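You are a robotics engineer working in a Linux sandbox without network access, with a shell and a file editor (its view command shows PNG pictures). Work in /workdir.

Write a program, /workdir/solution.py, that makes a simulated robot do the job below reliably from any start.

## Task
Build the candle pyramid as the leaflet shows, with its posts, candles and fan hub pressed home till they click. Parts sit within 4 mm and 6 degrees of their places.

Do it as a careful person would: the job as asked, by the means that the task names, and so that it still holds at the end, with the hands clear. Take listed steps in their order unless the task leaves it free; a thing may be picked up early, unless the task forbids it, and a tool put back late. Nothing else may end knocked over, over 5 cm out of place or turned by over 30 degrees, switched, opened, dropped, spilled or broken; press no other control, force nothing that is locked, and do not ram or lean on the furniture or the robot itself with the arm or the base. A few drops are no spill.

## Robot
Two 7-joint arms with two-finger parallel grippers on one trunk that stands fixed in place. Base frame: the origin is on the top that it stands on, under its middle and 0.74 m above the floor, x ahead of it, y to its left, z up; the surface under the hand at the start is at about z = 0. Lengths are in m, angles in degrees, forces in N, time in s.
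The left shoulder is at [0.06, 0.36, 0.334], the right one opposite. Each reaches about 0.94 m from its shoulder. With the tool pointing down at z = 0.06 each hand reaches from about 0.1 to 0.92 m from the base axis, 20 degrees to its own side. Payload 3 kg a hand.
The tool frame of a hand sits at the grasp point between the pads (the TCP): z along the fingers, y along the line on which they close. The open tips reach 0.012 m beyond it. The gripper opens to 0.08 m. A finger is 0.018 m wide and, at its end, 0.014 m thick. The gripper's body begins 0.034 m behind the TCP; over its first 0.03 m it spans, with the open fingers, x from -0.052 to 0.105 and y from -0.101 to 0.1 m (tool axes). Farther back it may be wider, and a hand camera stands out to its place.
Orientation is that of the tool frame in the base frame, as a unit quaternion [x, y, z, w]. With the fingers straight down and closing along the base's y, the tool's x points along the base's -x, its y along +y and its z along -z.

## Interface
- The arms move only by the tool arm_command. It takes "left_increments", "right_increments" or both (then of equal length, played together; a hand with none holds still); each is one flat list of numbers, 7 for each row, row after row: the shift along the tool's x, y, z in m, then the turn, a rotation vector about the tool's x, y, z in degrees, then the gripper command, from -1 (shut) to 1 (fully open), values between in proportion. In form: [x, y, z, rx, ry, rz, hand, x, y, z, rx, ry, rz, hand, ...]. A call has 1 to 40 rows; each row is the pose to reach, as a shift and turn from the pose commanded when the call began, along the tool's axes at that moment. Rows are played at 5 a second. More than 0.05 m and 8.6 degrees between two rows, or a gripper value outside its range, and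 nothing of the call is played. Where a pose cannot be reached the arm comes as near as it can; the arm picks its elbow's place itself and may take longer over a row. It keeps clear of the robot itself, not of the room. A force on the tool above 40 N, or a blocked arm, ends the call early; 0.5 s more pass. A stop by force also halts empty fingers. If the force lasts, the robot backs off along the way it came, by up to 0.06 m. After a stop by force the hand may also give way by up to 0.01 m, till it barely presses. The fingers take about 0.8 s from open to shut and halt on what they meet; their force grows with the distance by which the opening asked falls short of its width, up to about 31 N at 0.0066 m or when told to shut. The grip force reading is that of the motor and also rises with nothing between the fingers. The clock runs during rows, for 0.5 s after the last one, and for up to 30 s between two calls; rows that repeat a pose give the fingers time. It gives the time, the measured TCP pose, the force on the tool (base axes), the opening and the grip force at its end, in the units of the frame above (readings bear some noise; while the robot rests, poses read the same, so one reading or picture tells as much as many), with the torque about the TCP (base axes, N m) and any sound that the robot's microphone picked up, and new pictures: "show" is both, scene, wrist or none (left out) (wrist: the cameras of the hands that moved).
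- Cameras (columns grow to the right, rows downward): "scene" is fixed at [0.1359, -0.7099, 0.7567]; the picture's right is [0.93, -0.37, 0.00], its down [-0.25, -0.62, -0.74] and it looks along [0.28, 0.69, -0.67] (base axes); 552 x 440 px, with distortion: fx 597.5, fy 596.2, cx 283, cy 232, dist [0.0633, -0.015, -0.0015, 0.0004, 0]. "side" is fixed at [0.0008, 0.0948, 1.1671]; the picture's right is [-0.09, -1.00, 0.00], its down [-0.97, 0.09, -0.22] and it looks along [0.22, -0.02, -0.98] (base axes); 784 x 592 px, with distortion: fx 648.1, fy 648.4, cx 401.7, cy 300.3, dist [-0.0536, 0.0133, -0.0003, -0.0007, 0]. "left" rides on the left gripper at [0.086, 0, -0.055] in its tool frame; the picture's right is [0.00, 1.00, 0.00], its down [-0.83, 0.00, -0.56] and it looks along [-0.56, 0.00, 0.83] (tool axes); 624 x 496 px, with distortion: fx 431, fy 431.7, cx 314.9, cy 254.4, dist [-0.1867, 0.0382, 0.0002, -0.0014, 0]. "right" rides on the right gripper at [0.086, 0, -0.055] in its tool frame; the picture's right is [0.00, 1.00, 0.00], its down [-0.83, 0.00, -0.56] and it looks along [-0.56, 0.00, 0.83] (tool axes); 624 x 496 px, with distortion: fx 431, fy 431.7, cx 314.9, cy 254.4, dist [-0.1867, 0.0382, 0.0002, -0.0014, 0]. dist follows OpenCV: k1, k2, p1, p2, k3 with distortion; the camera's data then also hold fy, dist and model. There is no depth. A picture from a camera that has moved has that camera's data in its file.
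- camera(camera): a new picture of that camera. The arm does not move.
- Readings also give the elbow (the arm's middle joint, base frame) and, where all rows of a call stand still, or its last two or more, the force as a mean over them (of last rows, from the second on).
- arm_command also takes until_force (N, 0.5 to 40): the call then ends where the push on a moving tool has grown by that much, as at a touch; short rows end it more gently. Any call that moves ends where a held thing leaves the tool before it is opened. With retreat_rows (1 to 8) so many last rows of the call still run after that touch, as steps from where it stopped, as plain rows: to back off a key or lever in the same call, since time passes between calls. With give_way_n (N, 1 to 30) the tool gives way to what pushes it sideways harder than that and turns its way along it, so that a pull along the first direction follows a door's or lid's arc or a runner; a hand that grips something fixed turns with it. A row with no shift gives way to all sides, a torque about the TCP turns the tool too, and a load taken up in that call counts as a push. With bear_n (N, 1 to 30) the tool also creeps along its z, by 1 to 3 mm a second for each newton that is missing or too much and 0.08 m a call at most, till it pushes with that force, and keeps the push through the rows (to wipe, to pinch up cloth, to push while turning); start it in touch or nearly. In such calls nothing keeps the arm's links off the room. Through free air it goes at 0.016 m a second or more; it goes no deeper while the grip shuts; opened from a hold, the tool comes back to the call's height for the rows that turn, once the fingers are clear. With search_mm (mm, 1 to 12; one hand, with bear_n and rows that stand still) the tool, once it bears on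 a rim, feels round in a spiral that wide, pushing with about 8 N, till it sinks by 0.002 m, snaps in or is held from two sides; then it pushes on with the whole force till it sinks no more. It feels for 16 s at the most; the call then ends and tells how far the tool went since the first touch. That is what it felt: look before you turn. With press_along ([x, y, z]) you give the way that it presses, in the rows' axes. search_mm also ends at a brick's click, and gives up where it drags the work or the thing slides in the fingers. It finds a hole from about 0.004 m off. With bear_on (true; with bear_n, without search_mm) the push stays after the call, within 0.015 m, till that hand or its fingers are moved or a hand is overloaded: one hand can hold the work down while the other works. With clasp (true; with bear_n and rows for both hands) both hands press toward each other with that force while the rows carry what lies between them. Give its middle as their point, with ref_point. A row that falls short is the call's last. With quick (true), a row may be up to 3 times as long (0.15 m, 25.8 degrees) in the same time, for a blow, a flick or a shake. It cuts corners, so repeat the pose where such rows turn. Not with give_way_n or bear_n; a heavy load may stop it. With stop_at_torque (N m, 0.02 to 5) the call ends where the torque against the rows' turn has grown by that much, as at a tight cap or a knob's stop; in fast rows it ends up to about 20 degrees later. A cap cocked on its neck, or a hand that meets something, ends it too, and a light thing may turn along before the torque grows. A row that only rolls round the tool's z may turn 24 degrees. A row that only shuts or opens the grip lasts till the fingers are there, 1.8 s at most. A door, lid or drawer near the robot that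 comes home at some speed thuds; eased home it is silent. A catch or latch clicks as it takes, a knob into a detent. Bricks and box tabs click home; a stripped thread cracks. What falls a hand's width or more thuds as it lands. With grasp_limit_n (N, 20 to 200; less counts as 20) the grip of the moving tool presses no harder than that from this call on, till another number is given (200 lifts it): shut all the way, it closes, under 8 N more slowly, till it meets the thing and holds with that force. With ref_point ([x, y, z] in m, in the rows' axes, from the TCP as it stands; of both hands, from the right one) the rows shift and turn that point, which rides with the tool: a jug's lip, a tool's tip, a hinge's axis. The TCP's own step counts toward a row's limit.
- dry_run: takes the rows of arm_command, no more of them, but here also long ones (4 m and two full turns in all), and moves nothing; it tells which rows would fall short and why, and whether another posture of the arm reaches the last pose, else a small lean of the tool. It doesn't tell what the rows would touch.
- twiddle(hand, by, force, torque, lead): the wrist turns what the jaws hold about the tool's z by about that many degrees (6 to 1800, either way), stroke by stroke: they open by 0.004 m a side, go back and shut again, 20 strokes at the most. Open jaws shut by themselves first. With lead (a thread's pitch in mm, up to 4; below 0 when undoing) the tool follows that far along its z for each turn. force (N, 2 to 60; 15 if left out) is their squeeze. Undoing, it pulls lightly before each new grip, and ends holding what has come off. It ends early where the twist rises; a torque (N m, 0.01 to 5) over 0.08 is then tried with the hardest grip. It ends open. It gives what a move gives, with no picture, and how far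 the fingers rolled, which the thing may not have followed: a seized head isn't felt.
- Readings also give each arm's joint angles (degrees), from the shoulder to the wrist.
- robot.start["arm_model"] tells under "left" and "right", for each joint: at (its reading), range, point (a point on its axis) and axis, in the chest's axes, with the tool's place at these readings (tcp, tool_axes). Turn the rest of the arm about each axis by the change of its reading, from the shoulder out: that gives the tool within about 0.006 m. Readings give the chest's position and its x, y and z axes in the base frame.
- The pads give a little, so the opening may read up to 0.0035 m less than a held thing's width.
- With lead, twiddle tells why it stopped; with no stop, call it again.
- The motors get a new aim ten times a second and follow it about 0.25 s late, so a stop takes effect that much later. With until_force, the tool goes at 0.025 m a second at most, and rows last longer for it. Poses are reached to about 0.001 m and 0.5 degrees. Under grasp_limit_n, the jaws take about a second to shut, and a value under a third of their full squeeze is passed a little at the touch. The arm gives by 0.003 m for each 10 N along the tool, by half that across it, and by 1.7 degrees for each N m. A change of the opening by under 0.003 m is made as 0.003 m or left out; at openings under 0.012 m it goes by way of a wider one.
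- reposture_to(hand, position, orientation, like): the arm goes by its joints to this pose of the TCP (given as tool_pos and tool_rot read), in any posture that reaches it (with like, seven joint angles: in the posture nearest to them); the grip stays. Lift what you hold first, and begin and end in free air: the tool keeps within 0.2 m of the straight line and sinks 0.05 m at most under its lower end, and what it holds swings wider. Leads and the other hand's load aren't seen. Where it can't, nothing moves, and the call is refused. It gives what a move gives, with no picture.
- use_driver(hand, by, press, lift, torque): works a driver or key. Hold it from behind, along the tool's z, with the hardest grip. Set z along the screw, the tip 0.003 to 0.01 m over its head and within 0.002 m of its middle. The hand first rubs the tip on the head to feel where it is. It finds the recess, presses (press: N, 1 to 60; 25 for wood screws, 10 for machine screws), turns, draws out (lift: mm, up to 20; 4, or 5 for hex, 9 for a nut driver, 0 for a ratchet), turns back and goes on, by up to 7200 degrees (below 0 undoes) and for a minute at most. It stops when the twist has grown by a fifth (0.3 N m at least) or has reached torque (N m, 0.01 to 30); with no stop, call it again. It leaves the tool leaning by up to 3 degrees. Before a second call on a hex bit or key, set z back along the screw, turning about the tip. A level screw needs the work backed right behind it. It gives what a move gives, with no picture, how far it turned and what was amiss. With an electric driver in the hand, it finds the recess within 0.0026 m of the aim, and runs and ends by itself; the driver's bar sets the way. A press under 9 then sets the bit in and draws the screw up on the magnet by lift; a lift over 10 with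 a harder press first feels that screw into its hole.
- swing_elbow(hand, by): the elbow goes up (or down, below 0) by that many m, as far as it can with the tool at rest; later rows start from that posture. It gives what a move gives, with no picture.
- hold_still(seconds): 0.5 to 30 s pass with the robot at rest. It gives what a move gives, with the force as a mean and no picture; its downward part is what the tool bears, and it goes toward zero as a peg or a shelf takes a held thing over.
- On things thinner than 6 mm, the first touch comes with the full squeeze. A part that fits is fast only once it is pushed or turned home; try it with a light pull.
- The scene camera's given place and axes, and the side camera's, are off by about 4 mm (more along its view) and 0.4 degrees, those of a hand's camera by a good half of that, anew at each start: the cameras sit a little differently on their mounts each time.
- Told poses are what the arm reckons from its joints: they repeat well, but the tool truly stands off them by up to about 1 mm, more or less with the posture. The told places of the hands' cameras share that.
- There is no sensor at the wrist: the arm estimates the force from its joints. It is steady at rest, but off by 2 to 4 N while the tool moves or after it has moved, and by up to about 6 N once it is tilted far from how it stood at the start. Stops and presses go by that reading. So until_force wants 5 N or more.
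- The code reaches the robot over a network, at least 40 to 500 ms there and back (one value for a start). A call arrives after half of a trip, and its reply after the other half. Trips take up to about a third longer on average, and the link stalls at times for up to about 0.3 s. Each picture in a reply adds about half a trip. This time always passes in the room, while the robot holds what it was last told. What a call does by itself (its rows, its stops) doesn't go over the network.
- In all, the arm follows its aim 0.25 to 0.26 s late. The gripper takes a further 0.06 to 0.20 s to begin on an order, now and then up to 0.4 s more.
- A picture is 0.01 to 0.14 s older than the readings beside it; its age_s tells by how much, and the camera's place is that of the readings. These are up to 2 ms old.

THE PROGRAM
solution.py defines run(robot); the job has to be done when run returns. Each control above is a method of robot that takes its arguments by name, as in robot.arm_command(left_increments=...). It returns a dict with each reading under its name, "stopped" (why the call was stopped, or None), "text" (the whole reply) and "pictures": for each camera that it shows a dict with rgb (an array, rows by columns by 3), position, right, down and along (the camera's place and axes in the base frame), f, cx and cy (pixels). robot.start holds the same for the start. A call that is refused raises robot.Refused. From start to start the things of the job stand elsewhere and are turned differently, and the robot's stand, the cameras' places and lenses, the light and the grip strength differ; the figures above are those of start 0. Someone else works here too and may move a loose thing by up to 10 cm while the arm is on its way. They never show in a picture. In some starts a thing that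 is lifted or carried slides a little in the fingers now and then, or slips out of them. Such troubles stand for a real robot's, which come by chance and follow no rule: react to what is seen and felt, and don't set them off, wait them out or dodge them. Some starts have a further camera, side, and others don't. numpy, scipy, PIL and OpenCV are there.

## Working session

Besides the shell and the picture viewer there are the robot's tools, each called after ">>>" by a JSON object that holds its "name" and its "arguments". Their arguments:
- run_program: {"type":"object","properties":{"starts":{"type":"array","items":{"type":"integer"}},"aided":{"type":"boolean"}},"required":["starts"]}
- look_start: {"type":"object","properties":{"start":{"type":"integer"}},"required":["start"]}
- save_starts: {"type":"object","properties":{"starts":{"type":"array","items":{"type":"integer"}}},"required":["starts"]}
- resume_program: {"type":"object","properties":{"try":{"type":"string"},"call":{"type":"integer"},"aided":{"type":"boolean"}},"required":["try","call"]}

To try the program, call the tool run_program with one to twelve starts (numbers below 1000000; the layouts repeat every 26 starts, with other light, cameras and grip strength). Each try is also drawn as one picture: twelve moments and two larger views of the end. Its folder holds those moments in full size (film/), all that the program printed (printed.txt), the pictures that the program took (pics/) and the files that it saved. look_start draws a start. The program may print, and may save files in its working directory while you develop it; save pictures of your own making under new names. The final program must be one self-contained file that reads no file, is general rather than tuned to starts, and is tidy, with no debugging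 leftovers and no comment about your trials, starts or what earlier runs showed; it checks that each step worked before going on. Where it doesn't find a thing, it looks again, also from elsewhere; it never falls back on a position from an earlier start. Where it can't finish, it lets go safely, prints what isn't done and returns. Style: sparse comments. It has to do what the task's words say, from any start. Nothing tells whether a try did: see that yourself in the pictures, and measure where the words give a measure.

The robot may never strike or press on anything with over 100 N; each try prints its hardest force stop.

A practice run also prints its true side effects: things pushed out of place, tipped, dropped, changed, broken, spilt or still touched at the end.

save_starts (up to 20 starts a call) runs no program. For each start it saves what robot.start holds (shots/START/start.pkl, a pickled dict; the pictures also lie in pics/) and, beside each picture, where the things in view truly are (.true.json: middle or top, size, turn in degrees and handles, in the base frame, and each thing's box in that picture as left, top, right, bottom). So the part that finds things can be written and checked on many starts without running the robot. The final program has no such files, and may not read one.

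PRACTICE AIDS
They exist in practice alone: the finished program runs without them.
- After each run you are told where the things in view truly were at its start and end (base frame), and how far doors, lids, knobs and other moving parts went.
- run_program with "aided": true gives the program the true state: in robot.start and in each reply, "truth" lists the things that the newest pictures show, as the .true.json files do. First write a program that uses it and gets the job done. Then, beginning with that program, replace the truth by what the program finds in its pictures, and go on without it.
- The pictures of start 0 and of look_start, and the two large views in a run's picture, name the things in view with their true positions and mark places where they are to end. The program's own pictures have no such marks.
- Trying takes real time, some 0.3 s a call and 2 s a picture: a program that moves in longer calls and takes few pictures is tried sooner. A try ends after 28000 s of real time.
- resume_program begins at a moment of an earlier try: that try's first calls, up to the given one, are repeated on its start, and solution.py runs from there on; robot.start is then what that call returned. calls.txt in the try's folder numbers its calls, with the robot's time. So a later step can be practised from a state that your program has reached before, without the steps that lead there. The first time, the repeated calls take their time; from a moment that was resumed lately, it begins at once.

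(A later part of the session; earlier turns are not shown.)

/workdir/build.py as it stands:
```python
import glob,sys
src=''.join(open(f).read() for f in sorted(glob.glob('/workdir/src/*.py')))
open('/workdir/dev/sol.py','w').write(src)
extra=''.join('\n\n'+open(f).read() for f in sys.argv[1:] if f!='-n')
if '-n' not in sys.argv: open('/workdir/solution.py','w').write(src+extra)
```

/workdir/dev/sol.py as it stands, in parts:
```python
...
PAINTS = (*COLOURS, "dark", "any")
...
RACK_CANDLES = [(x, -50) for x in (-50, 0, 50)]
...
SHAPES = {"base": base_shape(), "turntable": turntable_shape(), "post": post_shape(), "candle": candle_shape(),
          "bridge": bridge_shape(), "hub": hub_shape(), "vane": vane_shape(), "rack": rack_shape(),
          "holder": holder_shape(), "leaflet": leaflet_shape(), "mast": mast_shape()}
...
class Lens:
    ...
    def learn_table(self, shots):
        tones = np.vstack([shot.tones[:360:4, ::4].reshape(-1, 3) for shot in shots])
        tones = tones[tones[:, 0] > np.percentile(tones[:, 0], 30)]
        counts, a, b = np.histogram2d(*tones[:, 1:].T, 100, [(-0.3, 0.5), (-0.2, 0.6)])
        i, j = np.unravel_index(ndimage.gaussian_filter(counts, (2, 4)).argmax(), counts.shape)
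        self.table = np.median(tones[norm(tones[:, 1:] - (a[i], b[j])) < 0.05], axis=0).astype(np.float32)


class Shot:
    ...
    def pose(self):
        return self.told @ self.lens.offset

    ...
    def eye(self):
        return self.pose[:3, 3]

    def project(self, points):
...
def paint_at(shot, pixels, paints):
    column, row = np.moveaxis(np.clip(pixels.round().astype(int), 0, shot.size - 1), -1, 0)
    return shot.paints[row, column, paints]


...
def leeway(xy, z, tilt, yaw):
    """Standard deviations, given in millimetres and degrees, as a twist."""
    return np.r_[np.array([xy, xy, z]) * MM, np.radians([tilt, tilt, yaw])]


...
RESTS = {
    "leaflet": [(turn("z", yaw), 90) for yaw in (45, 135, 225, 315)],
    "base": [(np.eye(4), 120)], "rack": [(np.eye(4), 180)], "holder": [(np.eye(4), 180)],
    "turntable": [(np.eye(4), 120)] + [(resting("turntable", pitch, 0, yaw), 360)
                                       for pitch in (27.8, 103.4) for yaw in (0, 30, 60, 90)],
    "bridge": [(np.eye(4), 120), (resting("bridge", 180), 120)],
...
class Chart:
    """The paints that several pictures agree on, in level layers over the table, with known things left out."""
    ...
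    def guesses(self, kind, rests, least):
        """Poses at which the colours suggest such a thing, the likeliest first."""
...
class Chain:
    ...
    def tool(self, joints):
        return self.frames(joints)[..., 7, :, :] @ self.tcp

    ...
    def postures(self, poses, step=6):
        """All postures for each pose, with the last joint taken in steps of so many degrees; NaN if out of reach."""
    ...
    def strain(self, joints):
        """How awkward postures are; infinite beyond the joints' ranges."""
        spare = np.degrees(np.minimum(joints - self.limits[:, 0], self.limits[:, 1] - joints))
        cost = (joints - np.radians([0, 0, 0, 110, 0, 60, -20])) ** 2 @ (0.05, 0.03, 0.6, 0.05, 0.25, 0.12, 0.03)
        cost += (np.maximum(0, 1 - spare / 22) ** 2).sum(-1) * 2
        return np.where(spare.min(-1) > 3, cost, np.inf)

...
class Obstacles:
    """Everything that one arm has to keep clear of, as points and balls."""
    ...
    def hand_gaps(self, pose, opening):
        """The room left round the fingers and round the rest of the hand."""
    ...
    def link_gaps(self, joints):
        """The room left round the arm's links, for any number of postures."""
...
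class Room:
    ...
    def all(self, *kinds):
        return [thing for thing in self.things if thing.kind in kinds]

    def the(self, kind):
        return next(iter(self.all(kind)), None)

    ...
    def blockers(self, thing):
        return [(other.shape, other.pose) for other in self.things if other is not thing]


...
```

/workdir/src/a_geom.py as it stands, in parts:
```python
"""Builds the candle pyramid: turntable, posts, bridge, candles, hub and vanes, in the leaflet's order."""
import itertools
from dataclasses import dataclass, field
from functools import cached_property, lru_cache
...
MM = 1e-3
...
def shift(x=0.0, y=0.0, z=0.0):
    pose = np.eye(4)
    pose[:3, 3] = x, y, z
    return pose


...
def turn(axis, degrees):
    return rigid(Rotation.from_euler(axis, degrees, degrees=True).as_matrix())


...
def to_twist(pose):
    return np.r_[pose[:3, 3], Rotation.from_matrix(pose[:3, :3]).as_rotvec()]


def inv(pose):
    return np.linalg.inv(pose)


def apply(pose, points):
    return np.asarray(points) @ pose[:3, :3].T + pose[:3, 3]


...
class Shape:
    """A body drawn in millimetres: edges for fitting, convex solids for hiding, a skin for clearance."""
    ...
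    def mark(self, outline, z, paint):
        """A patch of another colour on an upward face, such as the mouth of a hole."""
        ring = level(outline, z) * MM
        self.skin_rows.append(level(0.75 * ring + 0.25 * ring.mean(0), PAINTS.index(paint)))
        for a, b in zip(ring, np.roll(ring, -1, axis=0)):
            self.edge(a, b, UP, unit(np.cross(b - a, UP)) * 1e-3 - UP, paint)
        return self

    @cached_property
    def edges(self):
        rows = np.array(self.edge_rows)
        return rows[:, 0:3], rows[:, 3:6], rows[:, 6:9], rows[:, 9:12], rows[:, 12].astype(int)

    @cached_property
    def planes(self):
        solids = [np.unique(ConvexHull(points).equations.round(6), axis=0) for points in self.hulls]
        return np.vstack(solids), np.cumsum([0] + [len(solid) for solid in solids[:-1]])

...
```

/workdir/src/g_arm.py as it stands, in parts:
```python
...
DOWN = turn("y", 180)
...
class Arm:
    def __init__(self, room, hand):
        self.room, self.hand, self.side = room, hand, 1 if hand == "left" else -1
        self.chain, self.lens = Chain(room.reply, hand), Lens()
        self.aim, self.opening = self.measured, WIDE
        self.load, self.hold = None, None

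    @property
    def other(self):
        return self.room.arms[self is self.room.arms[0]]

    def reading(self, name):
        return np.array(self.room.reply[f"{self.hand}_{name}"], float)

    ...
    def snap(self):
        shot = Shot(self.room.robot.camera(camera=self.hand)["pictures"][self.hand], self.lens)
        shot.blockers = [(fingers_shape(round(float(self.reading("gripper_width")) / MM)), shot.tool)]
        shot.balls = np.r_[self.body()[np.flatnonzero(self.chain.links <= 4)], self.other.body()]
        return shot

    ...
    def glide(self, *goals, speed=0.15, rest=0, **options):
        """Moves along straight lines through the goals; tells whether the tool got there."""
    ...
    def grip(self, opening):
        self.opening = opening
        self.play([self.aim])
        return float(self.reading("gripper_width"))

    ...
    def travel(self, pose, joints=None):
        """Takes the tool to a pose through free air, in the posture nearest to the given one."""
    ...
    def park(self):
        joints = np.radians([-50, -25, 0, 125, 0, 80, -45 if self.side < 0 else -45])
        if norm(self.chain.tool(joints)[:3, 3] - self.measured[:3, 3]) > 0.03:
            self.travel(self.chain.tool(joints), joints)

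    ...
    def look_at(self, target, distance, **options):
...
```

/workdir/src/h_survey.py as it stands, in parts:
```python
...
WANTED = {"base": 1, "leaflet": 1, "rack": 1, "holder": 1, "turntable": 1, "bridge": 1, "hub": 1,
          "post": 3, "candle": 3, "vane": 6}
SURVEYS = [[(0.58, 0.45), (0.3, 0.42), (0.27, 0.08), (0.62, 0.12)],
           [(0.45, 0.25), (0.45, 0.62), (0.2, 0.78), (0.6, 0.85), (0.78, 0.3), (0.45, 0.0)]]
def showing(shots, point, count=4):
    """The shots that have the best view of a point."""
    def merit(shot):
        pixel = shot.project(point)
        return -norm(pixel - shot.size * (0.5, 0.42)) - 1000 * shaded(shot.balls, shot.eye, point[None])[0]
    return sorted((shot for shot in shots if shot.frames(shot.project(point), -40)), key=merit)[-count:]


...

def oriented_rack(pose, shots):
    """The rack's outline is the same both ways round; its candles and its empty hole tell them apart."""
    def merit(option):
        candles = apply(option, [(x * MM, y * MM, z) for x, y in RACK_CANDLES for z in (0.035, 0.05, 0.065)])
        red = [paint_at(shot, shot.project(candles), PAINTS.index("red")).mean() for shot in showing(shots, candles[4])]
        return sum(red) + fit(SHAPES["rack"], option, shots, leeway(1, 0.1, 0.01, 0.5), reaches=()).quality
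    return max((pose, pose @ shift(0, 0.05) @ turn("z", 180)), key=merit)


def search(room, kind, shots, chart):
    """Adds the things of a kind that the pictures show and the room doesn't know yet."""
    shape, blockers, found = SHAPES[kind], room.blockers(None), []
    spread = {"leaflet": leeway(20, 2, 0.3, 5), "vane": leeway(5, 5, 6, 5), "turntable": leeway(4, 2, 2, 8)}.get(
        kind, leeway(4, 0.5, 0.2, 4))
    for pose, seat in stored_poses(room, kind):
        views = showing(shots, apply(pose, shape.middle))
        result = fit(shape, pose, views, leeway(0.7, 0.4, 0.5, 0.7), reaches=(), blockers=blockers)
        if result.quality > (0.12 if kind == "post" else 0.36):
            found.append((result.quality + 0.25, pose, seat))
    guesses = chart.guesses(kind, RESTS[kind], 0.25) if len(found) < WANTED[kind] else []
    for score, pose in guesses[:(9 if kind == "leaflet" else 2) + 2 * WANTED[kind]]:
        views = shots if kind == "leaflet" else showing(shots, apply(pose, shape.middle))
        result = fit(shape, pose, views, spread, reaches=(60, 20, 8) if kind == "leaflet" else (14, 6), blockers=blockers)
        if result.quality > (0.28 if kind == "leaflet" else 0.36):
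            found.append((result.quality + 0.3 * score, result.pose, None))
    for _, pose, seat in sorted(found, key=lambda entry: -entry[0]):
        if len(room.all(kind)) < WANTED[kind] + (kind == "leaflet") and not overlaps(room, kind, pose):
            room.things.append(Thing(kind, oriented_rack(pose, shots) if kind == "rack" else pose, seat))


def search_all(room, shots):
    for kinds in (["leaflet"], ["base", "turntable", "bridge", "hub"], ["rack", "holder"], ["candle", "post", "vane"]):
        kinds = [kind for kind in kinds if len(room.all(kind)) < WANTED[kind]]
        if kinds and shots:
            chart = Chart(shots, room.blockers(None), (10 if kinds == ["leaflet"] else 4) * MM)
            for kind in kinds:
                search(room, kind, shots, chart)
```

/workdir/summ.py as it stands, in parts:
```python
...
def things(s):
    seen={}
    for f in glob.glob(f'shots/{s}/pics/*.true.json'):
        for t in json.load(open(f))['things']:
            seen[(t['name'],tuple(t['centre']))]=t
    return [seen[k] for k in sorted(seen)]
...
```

```bash
cd /workdir && python - <<'E'
p='src/a_geom.py'; s=open(p).read()
s=s.replace('''    @cached_property
    def edges(self):''','''    def join(self, other, pose):
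        rows, turned = np.array(other.edge_rows), pose[:3, :3].T
        self.edge_rows += list(np.c_[apply(pose, rows[:, :3]), rows[:, 3:12] @ np.kron(np.eye(3), turned), rows[:, 12]])
        self.hulls += [apply(pose, hull) for hull in other.hulls]
        return self

    @cached_property
    def edges(self):''')
s=s.replace("import itertools\n","import heapq\nimport itertools\n")
open(p,'w').write(s)

p='src/h_survey.py'; s=open(p).read()
a=s.index('def oriented_rack'); b=s.index('def search(room')
s=s[:a]+'''def candle_share(rack, shots):
    """How much red shows where the rack holds its candles; its outline alone is the same both ways round."""
    candles = apply(rack, [(x * MM, y * MM, z) for x, y in RACK_CANDLES for z in (0.035, 0.05, 0.065)])
    return np.mean([paint_at(shot, shot.project(candles), PAINTS.index("red")) for shot in shots])


'''+s[b:]
s=s.replace('''            found.append((result.quality + 0.3 * score, result.pose, None))
''','''            for option in [result.pose] + [result.pose @ shift(0, 0.05) @ turn("z", 180)] * (kind == "rack"):
                score = candle_share(option, views) if kind == "rack" else score
                found.append((result.quality + 0.3 * score, option, None))
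''')
s=s.replace('oriented_rack(pose, shots) if kind == "rack" else pose','pose')
s+='''

def missing(room):
    return [kind for kind, count in WANTED.items() if len(room.all(kind)) < count]


def calibrate_on_base(arm, base, distance, count):
    for _ in range(count):
        shot = arm.look_at(base[:3, 3], distance, slants=(15, 30), unlike=arm.base_views[-3:], rolled=True)
        arm.base_views += [shot] if shot else []
    return calibrate(arm.lens, base, arm.base_views, arm.room.blockers(arm.room.the("base")))


def survey(room):
    """Looks over the table with both hand cameras, calibrates them on the base and finds all things."""
    shots, base = [], None
    for arm in room.arms:
        arm.glide(shift(z=max(0.42 - arm.aim[2, 3], 0)) @ arm.aim, speed=0.24)
    for targets in SURVEYS:
        for arm in room.arms:
            arm.other.park()
            views = [shot for x, y in targets if (shot := arm.look_at((x, y * arm.side, 0), 0.5, slants=(0, 12, 24)))]
            if arm.lens.table is None:
                arm.lens.learn_table(views)
            shots += views
        if base is None:
            base = next((pose for _, pose in Chart(shots, [], 4 * MM).guesses("base", RESTS["base"], 0.4)), None)
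            for arm in room.arms[::-1] if base is not None else []:
                arm.other.park()
                arm.base_views = showing([shot for shot in shots if shot.lens is arm.lens], base[:3, 3], 2)
                known = len(arm.base_views)
                calibrate_on_base(arm, base, 0.47, 4 - known)
                shots += arm.base_views[known:]
        if base is not None:
            search_all(room, shots)
        if not missing(room):
            break
    room.floor = 0.0
    return shots
'''
open(p,'w').write(s)
p='src/g_arm.py'; s=open(p).read()
s=s.replace("        self.load, self.hold = None, None\n","        self.load, self.hold, self.base_views = None, None, []\n")
s=s.replace("-45 if self.side < 0 else -45","-20")
open(p,'w').write(s)
E
cat > dev/hooks.py <<'E'
# ---- development hooks
import pickle, time, sys, traceback
np.set_printoptions(precision=1, suppress=True, linewidth=200)
_LOG = open('log.txt', 'w'); _ROOM = [None]; _N = [0]; _FITS = []
def tw(p): t = to_twist(p); return np.r_[t[:3] * 1000, np.degrees(t[3:])]
def ps(p): return f"{p[:3,3]*1000} {Rotation.from_matrix(p[:3,:3]).as_euler('ZYX',degrees=True)}"
def log(*a):
    print('%6.1f c%d' % (_ROOM[0].reply['t'] if _ROOM[0] else 0, _CALLS[0]), *a, file=_LOG, flush=True)
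_CALLS = [0]
class _Spy:
    def __init__(s, r): s._r = r; s.start = r.start; s.Refused = r.Refused
    def __getattr__(s, n):
        f = getattr(s._r, n)
        def g(**k):
            try: out = f(**k)
            except s.Refused as e:
                _CALLS[0] += 1; log('REFUSED', n, str(e)[:150], np.array(k.get('like', []))); raise
            _CALLS[0] += 1
            if out.get('stopped') or out.get('heard'):
                h = k.get('hand') or ('left' if 'left_increments' in k else 'right')
                log('   !', n, str(out.get('stopped'))[:70], 'heard', out.get('heard'), 'F', out.get(h + '_force'), 'z', out.get(h + '_tool_pos', [0] * 3)[2])
            s.last = out
            return out
        return g
_room_init = Room.__init__
def _ri(self, robot):
    _room_init(self, _Spy(robot)); _ROOM[0] = self
Room.__init__ = _ri
def _pic(shot):
    return dict(hand=shot.hand, rgb=shot.rgb, position=shot.told[:3, 3], right=shot.told[:3, 0], down=shot.told[:3, 1], along=shot.told[:3, 2], f=shot.focal[0], fy=shot.focal[1], cx=shot.centre[0], cy=shot.centre[1], dist=shot.dist, balls=shot.balls, width=shot.width, offset=shot.lens.offset, table=shot.lens.table, truth=shot.truth)
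_snap = Arm.snap
def _sn(self):
    shot = _snap(self); shot.n = _N[0]; _N[0] += 1; shot.hand = self.hand; shot.width = float(self.reading('gripper_width')); shot.truth = self.room.robot.last.get('truth')
    d = _pic(shot); d['rgb'] = cv2.imencode('.png', shot.rgb, [cv2.IMWRITE_PNG_COMPRESSION, 1])[1]
    pickle.dump(d, open('s%03d.pkl' % shot.n, 'wb'))
    log('snap', shot.n, self.hand[0], 'res', tw(inv(self.aim) @ shot.tool), 'q', np.degrees(self.joints).round().astype(int))
    return shot
Arm.snap = _sn
_fit = fit
def fit(shape, pose, shots, spread, frame=None, reaches=(24, 8), blockers=()):
    r = _fit(shape, pose, shots, spread, frame, reaches, blockers)
    who = sys._getframe(1).f_code.co_name
    name = lambda sh: next((k for k, v in SHAPES.items() if v is sh), None) or getattr(sh, 'parts', None)
    if who not in ('search', 'calibrate'):
        _FITS.append(dict(shape=name(shape), pose=pose, shots=[s.n for s in shots], spread=spread, frame=frame, reaches=reaches, blockers=[(name(a), b) for a, b in blockers], out=r.pose, q=r.quality, who=who))
        pickle.dump(_FITS, open('fits.pkl', 'wb'))
        log('  fit', len(_FITS) - 1, who, name(shape) if isinstance(name(shape), str) else 'group', [s.n for s in shots], 'q%.2f' % r.quality, 'd', tw(inv(pose) @ r.pose), '->', ps(r.pose))
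    return r
_join = Shape.join
def _jo(self, other, pose):
    self.parts = getattr(self, 'parts', []) + [(next(k for k, v in SHAPES.items() if v is other), pose)]
    return _join(self, other, pose)
Shape.join = _jo
_cal = calibrate
def calibrate(lens, *a):
    r = _cal(lens, *a); log('calibrate q%.2f' % r.quality, np.round(np.array(r.per_shot) * 100), ps(r.pose), 'lens', np.round(tw(lens.offset), 2).tolist()); return r
_survey = survey
def survey(room):
    shots = _survey(room); pickle.dump([_pic(s) for s in shots], open('survey.pkl', 'wb'))
    log('survey', len(shots), 'missing', missing(room))
    for t in room.things: log('   ', t.kind, ps(t.pose), t.seat and t.seat.kind)
    return shots
E
cat > dev/e8.py <<'E'
def run(robot):
    room=Room(robot); survey(room)
    arm=room.arms[1] if room.the('holder').pose[1,3]<0 else room.arms[0]
    arm.other.park(); calibrate_on_base(arm,room.the('base').pose,0.26,3)
    for vane,relief in zip([v for v in room.all('vane') if v.seat is None],[30,15,8,22,12,4]):
      try:
        shots=[]
        for _ in range(2):
            s=arm.look_at(vane.middle,0.2,unlike=shots,thing=vane); shots+=[s] if s else []
        vane.pose=fit(vane.shape,vane.pose,shots,leeway(4,4,6,3),blockers=room.blockers(vane)).pose
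        best=None; ob=Obstacles(arm,[vane])
        for az in (0,180):
            g0=shift(.0058,0,.0165)@turn('z',az)@DOWN
            g=shift(0,0,.01)@turn('x',relief)@shift(0,0,-.01)@g0
            P=vane.pose@g; Q=arm.chain.postures(np.array([P,P@shift(z=-.05)])); c=arm.chain.strain(Q).max(0)
            c=c+100*(ob.link_gaps(np.nan_to_num(Q[0]))<.01); gaps=ob.hand_gaps(P,.02+relief*.00025)
            if c.min()<50 and gaps[0]>.0005 and gaps[1]>.003 and (best is None or c.min()-az/180<best[0]): best=(c.min()-az/180,g0,g,Q[1,c.argmin()],az,gaps)
        if best is None: print('skip',relief); continue
        _,g0,g,q,az,gaps=best
        arm.travel(vane.pose@g@shift(z=-.05),q); s=arm.snap()
        vane.pose=fit(vane.shape,vane.pose,[s],leeway(1,1,1,1),blockers=room.blockers(vane)).pose
        arm.opening=.02+relief*.00025; arm.glide(vane.pose@g@shift(z=-.02),rest=3); ok=arm.glide(vane.pose@g,until_force=10)
        w=arm.grip(0); arm.glide(shift(z=.04)@arm.aim); s=arm.snap()
        fs=[fit(vane.shape,s.tool@inv(x),[s],leeway(1.5,1.5,4,2),frame=s.tool) for x in (g0,g)]; f=max(fs,key=lambda f:f.quality)
        print('relief',relief,'az',az,'gaps',np.array(gaps)*1000,ok,'w',w,arm.reading('gripper_width'),'q%.2f'%f.quality,'tool in vane vs nominal',tw(inv(g0)@inv(f.pose)@s.tool))
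        arm.glide(shift(z=-.035)@arm.aim,until_force=6); arm.grip(.03); arm.glide(shift(z=.06)@arm.aim); arm.grip(.08)
      except Setback as e: print(e)
E
python build.py dev/hooks.py dev/e8.py
```

```text
(no output)
```

>>> {"name": "run_program", "arguments": {"starts": [27,56]}}

```text
start 27: the program ran to its end; ended at 208 s after 102 calls; force stops 0; side effects: none; picture: runs/011_start27/film.png
truly, at the start (base frame, m): pyramid base middle [0.396, 0.054, 0.011], turned -91.0 degrees; tree turntable middle [0.214, 0.186, 0.1], turned 76.0 degrees; three-armed bridge middle [0.441, 0.536, 0.011], turned -66.0 degrees; fan vane middle [0.202, -0.284, 0.008], turned 119.0 degrees; fan vane middle [0.357, -0.133, 0.008], turned 79.0 degrees; fan vane middle [0.465, -0.131, 0.008], turned -76.0 degrees; fan vane middle [0.294, -0.201, 0.008], turned 83.0 degrees; fan vane middle [0.434, -0.339, 0.008], turned 73.0 degrees; fan vane middle [0.54, -0.302, 0.008], turned 29.0 degrees; turned post middle [0.38, 0.355, 0.085], turned -93.0 degrees; turned post middle [0.378, 0.305, 0.085], turned -93.0 degrees; turned post middle [0.375, 0.255, 0.085], turned -93.0 degrees; candle middle [0.33, 0.357, 0.049], turned -93.0 degrees; candle middle [0.328, 0.307, 0.049], turned -93.0 degrees; candle middle [0.326, 0.257, 0.049], turned -93.0 degrees; fan hub middle [0.169, 0.02, 0.027], turned 68.0 degrees
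truly, at the end (base frame, m): pyramid base middle [0.396, 0.054, 0.011], turned -91.0 degrees; tree turntable middle [0.214, 0.186, 0.1], turned 76.0 degrees; three-armed bridge middle [0.441, 0.536, 0.011], turned -66.0 degrees; fan vane middle [0.202, -0.284, 0.008], turned 119.0 degrees; fan vane middle [0.356, -0.133, 0.008], turned 80.0 degrees; fan vane middle [0.467, -0.131, 0.008], turned -74.0 degrees; fan vane middle [0.294, -0.201, 0.008], turned 83.0 degrees; fan vane middle [0.431, -0.34, 0.008], turned 73.0 degrees; fan vane middle [0.538, -0.299, 0.008], turned 30.0 degrees; turned post middle [0.38, 0.355, 0.085], turned -93.0 degrees; turned post middle [0.378, 0.305, 0.085], turned -93.0 degrees; turned post middle [0.375, 0.255, 0.085], turned -93.0 degrees; candle middle [0.33, 0.357, 0.049], turned -93.0 degrees; candle middle [0.328, 0.307, 0.049], turned -93.0 degrees; candle middle [0.326, 0.257, 0.049], turned -93.0 degrees; fan hub middle [0.169, 0.02, 0.027], turned 68.0 degrees
relief 30 az 180 gaps [12.1 31.4] True w 0.0113 0.0113 q0.66 tool in vane vs nominal [ 0.4  0.2  0.  -1.6 -6.  -0. ]
relief 15 az 180 gaps [ 6.5 18.9] True w 0.0117 0.0117 q0.68 tool in vane vs nominal [ 0.8  1.  -0.8  3.2 -0.8  0.2]
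skip 8
relief 22 az 180 gaps [ 7.9 23.9] True w 0.0113 0.0113 q0.66 tool in vane vs nominal [ 0.4  0.3 -0.8 -0.7 -3.8  0.2]
the right arm found no way to [ 0.3 -0.2  0.1]
relief 4 az 180 gaps [1.5 6.1] True w 0.0113 0.0113 q0.66 tool in vane vs nominal [ 0.2  0.8  0.1  2.4 -1.2  0. ]

start 56: the program ran to its end; ended at 216 s after 103 calls; force stops 0; side effects: none; picture: runs/011_start56/film.png
truly, at the start (base frame, m): pyramid base middle [0.448, 0.076, 0.011], turned 90.0 degrees; tree turntable middle [0.755, -0.098, 0.1], turned -72.0 degrees; three-armed bridge middle [0.53, -0.409, 0.011], turned -16.0 degrees; fan vane middle [0.669, 0.266, 0.008], turned -59.0 degrees; fan vane middle [0.418, 0.471, 0.008], turned 172.0 degrees; fan vane middle [0.341, 0.405, 0.008], turned -94.0 degrees; fan vane middle [0.625, 0.404, 0.008], turned 5.0 degrees; fan vane middle [0.451, 0.267, 0.008], turned 0.0 degrees; fan vane middle [0.292, 0.299, 0.008], turned 162.0 degrees; turned post middle [0.493, -0.25, 0.085], turned 101.0 degrees; turned post middle [0.484, -0.201, 0.085], turned 101.0 degrees; turned post middle [0.474, -0.152, 0.085], turned 101.0 degrees; candle middle [0.543, -0.24, 0.049], turned 101.0 degrees; candle middle [0.533, -0.191, 0.049], turned 101.0 degrees; candle middle [0.523, -0.142, 0.049], turned 101.0 degrees; fan hub middle [0.718, 0.056, 0.027], turned -78.0 degrees
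truly, at the end (base frame, m): pyramid base middle [0.448, 0.076, 0.011], turned 90.0 degrees; tree turntable middle [0.755, -0.098, 0.1], turned -72.0 degrees; three-armed bridge middle [0.53, -0.409, 0.011], turned -16.0 degrees; fan vane middle [0.674, 0.267, 0.008], turned -60.0 degrees; fan vane middle [0.42, 0.475, 0.008], turned 166.0 degrees; fan vane middle [0.341, 0.405, 0.008], turned -94.0 degrees; fan vane middle [0.625, 0.404, 0.008], turned 6.0 degrees; fan vane middle [0.451, 0.267, 0.008], turned 0.0 degrees; fan vane middle [0.293, 0.298, 0.008], turned 162.0 degrees; turned post middle [0.493, -0.25, 0.085], turned 101.0 degrees; turned post middle [0.484, -0.201, 0.085], turned 101.0 degrees; turned post middle [0.474, -0.152, 0.085], turned 101.0 degrees; candle middle [0.543, -0.24, 0.049], turned 101.0 degrees; candle middle [0.533, -0.191, 0.049], turned 101.0 degrees; candle middle [0.523, -0.142, 0.049], turned 101.0 degrees; fan hub middle [0.718, 0.056, 0.027], turned -78.0 degrees
skip 30
relief 15 az 180 gaps [ 5.5 27.7] True w 0.0116 0.0116 q0.66 tool in vane vs nominal [-0.5  0.3  0.5  1.2 -0.9 -0.3]
skip 8
relief 22 az 0 gaps [ 9.3 35. ] True w 0.0119 0.0119 q0.52 tool in vane vs nominal [ 0.6  0.3  2.7  2.9  1.9 -0.2]
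relief 12 az 180 gaps [4.3 3.3] True w 0.0116 0.0112 q0.24 tool in vane vs nominal [-0.5  3.5 -0.5  5.7  6.   2.9]
relief 4 az 180 gaps [2.4 8.2] True w 0.0116 0.0116 q0.67 tool in vane vs nominal [ 0.9  0.1  0.4  0.2 -0.4 -0.3]
```

```bash
cd /workdir && ls -la . src dev && wc -l src/*.py
```

```text
.:
total 108
drwxr-xr-x  9 agent agent  4096 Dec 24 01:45 .
drwxr-xr-x 22 root  root   4096 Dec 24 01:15 ..
-rw-r--r--  1 agent agent   280 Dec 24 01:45 build.py
drwxr-xr-x  3 agent agent  4096 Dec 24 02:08 dev
drwxr-xr-x  2 agent agent  4096 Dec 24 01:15 pics
drwxr-xr-x 20 agent agent  4096 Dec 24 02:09 runs
drwxr-xr-x 32 agent agent  4096 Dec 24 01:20 shots
-rw-r--r--  1 agent agent 59956 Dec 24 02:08 solution.py
drwxr-xr-x  2 agent agent  4096 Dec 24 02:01 src
drwxr-xr-x  3 agent agent  4096 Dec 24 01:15 start0
-rw-r--r--  1 agent agent  1176 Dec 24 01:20 summ.py
drwxr-xr-x  2 agent agent  4096 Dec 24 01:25 v

dev:
total 136
drwxr-xr-x 3 agent agent  4096 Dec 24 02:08 .
drwxr-xr-x 9 agent agent  4096 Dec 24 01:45 ..
-rw-r--r-- 1 agent agent   698 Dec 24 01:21 e1.py
-rw-r--r-- 1 agent agent  1577 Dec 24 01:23 e2.py
-rw-r--r-- 1 agent agent  3441 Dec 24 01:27 e3.py
-rw-r--r-- 1 agent agent  3746 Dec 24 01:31 e4.py
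-rw-r--r-- 1 agent agent  1738 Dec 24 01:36 e5.py
-rw-r--r-- 1 agent agent  1368 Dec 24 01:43 e6.py
-rw-r--r-- 1 agent agent   962 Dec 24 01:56 e7.py
-rw-r--r-- 1 agent agent  2001 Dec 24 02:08 e8.py
-rw-r--r-- 1 agent agent  3701 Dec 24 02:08 hooks.py
-rw-r--r-- 1 agent agent   469 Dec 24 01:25 mont.py
-rw-r--r-- 1 agent agent   943 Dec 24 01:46 optshape.py
-rw-r--r-- 1 agent agent  1559 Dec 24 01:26 rect.py
drwxr-xr-x 2 agent agent  4096 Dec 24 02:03 rooms
-rw-r--r-- 1 agent agent 54250 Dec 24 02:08 sol.py
-rw-r--r-- 1 agent agent  2057 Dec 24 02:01 t_survey.py
-rw-r--r-- 1 agent agent   845 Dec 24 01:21 tri.py
-rw-r--r-- 1 agent agent  2033 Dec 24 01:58 viz.py
-rw-r--r-- 1 agent agent  4578 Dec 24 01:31 xlib.py

src:
total 80
drwxr-xr-x 2 agent agent  4096 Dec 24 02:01 .
drwxr-xr-x 9 agent agent  4096 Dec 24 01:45 ..
-rw-r--r-- 1 agent agent  7225 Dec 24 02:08 a_geom.py
-rw-r--r-- 1 agent agent  4937 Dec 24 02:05 b_shapes.py
-rw-r--r-- 1 agent agent 13791 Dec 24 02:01 c_vision.py
-rw-r--r-- 1 agent agent  4447 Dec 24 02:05 d_search.py
-rw-r--r-- 1 agent agent  5756 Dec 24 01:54 e_chain.py
-rw-r--r-- 1 agent agent  3690 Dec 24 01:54 f_room.py
-rw-r--r-- 1 agent agent  8751 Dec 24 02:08 g_arm.py
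-rw-r--r-- 1 agent agent  5653 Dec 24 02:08 h_survey.py
  197 src/a_geom.py
  107 src/b_shapes.py
  256 src/c_vision.py
   72 src/d_search.py
  100 src/e_chain.py
   85 src/f_room.py
  172 src/g_arm.py
  108 src/h_survey.py
 1097 total
```

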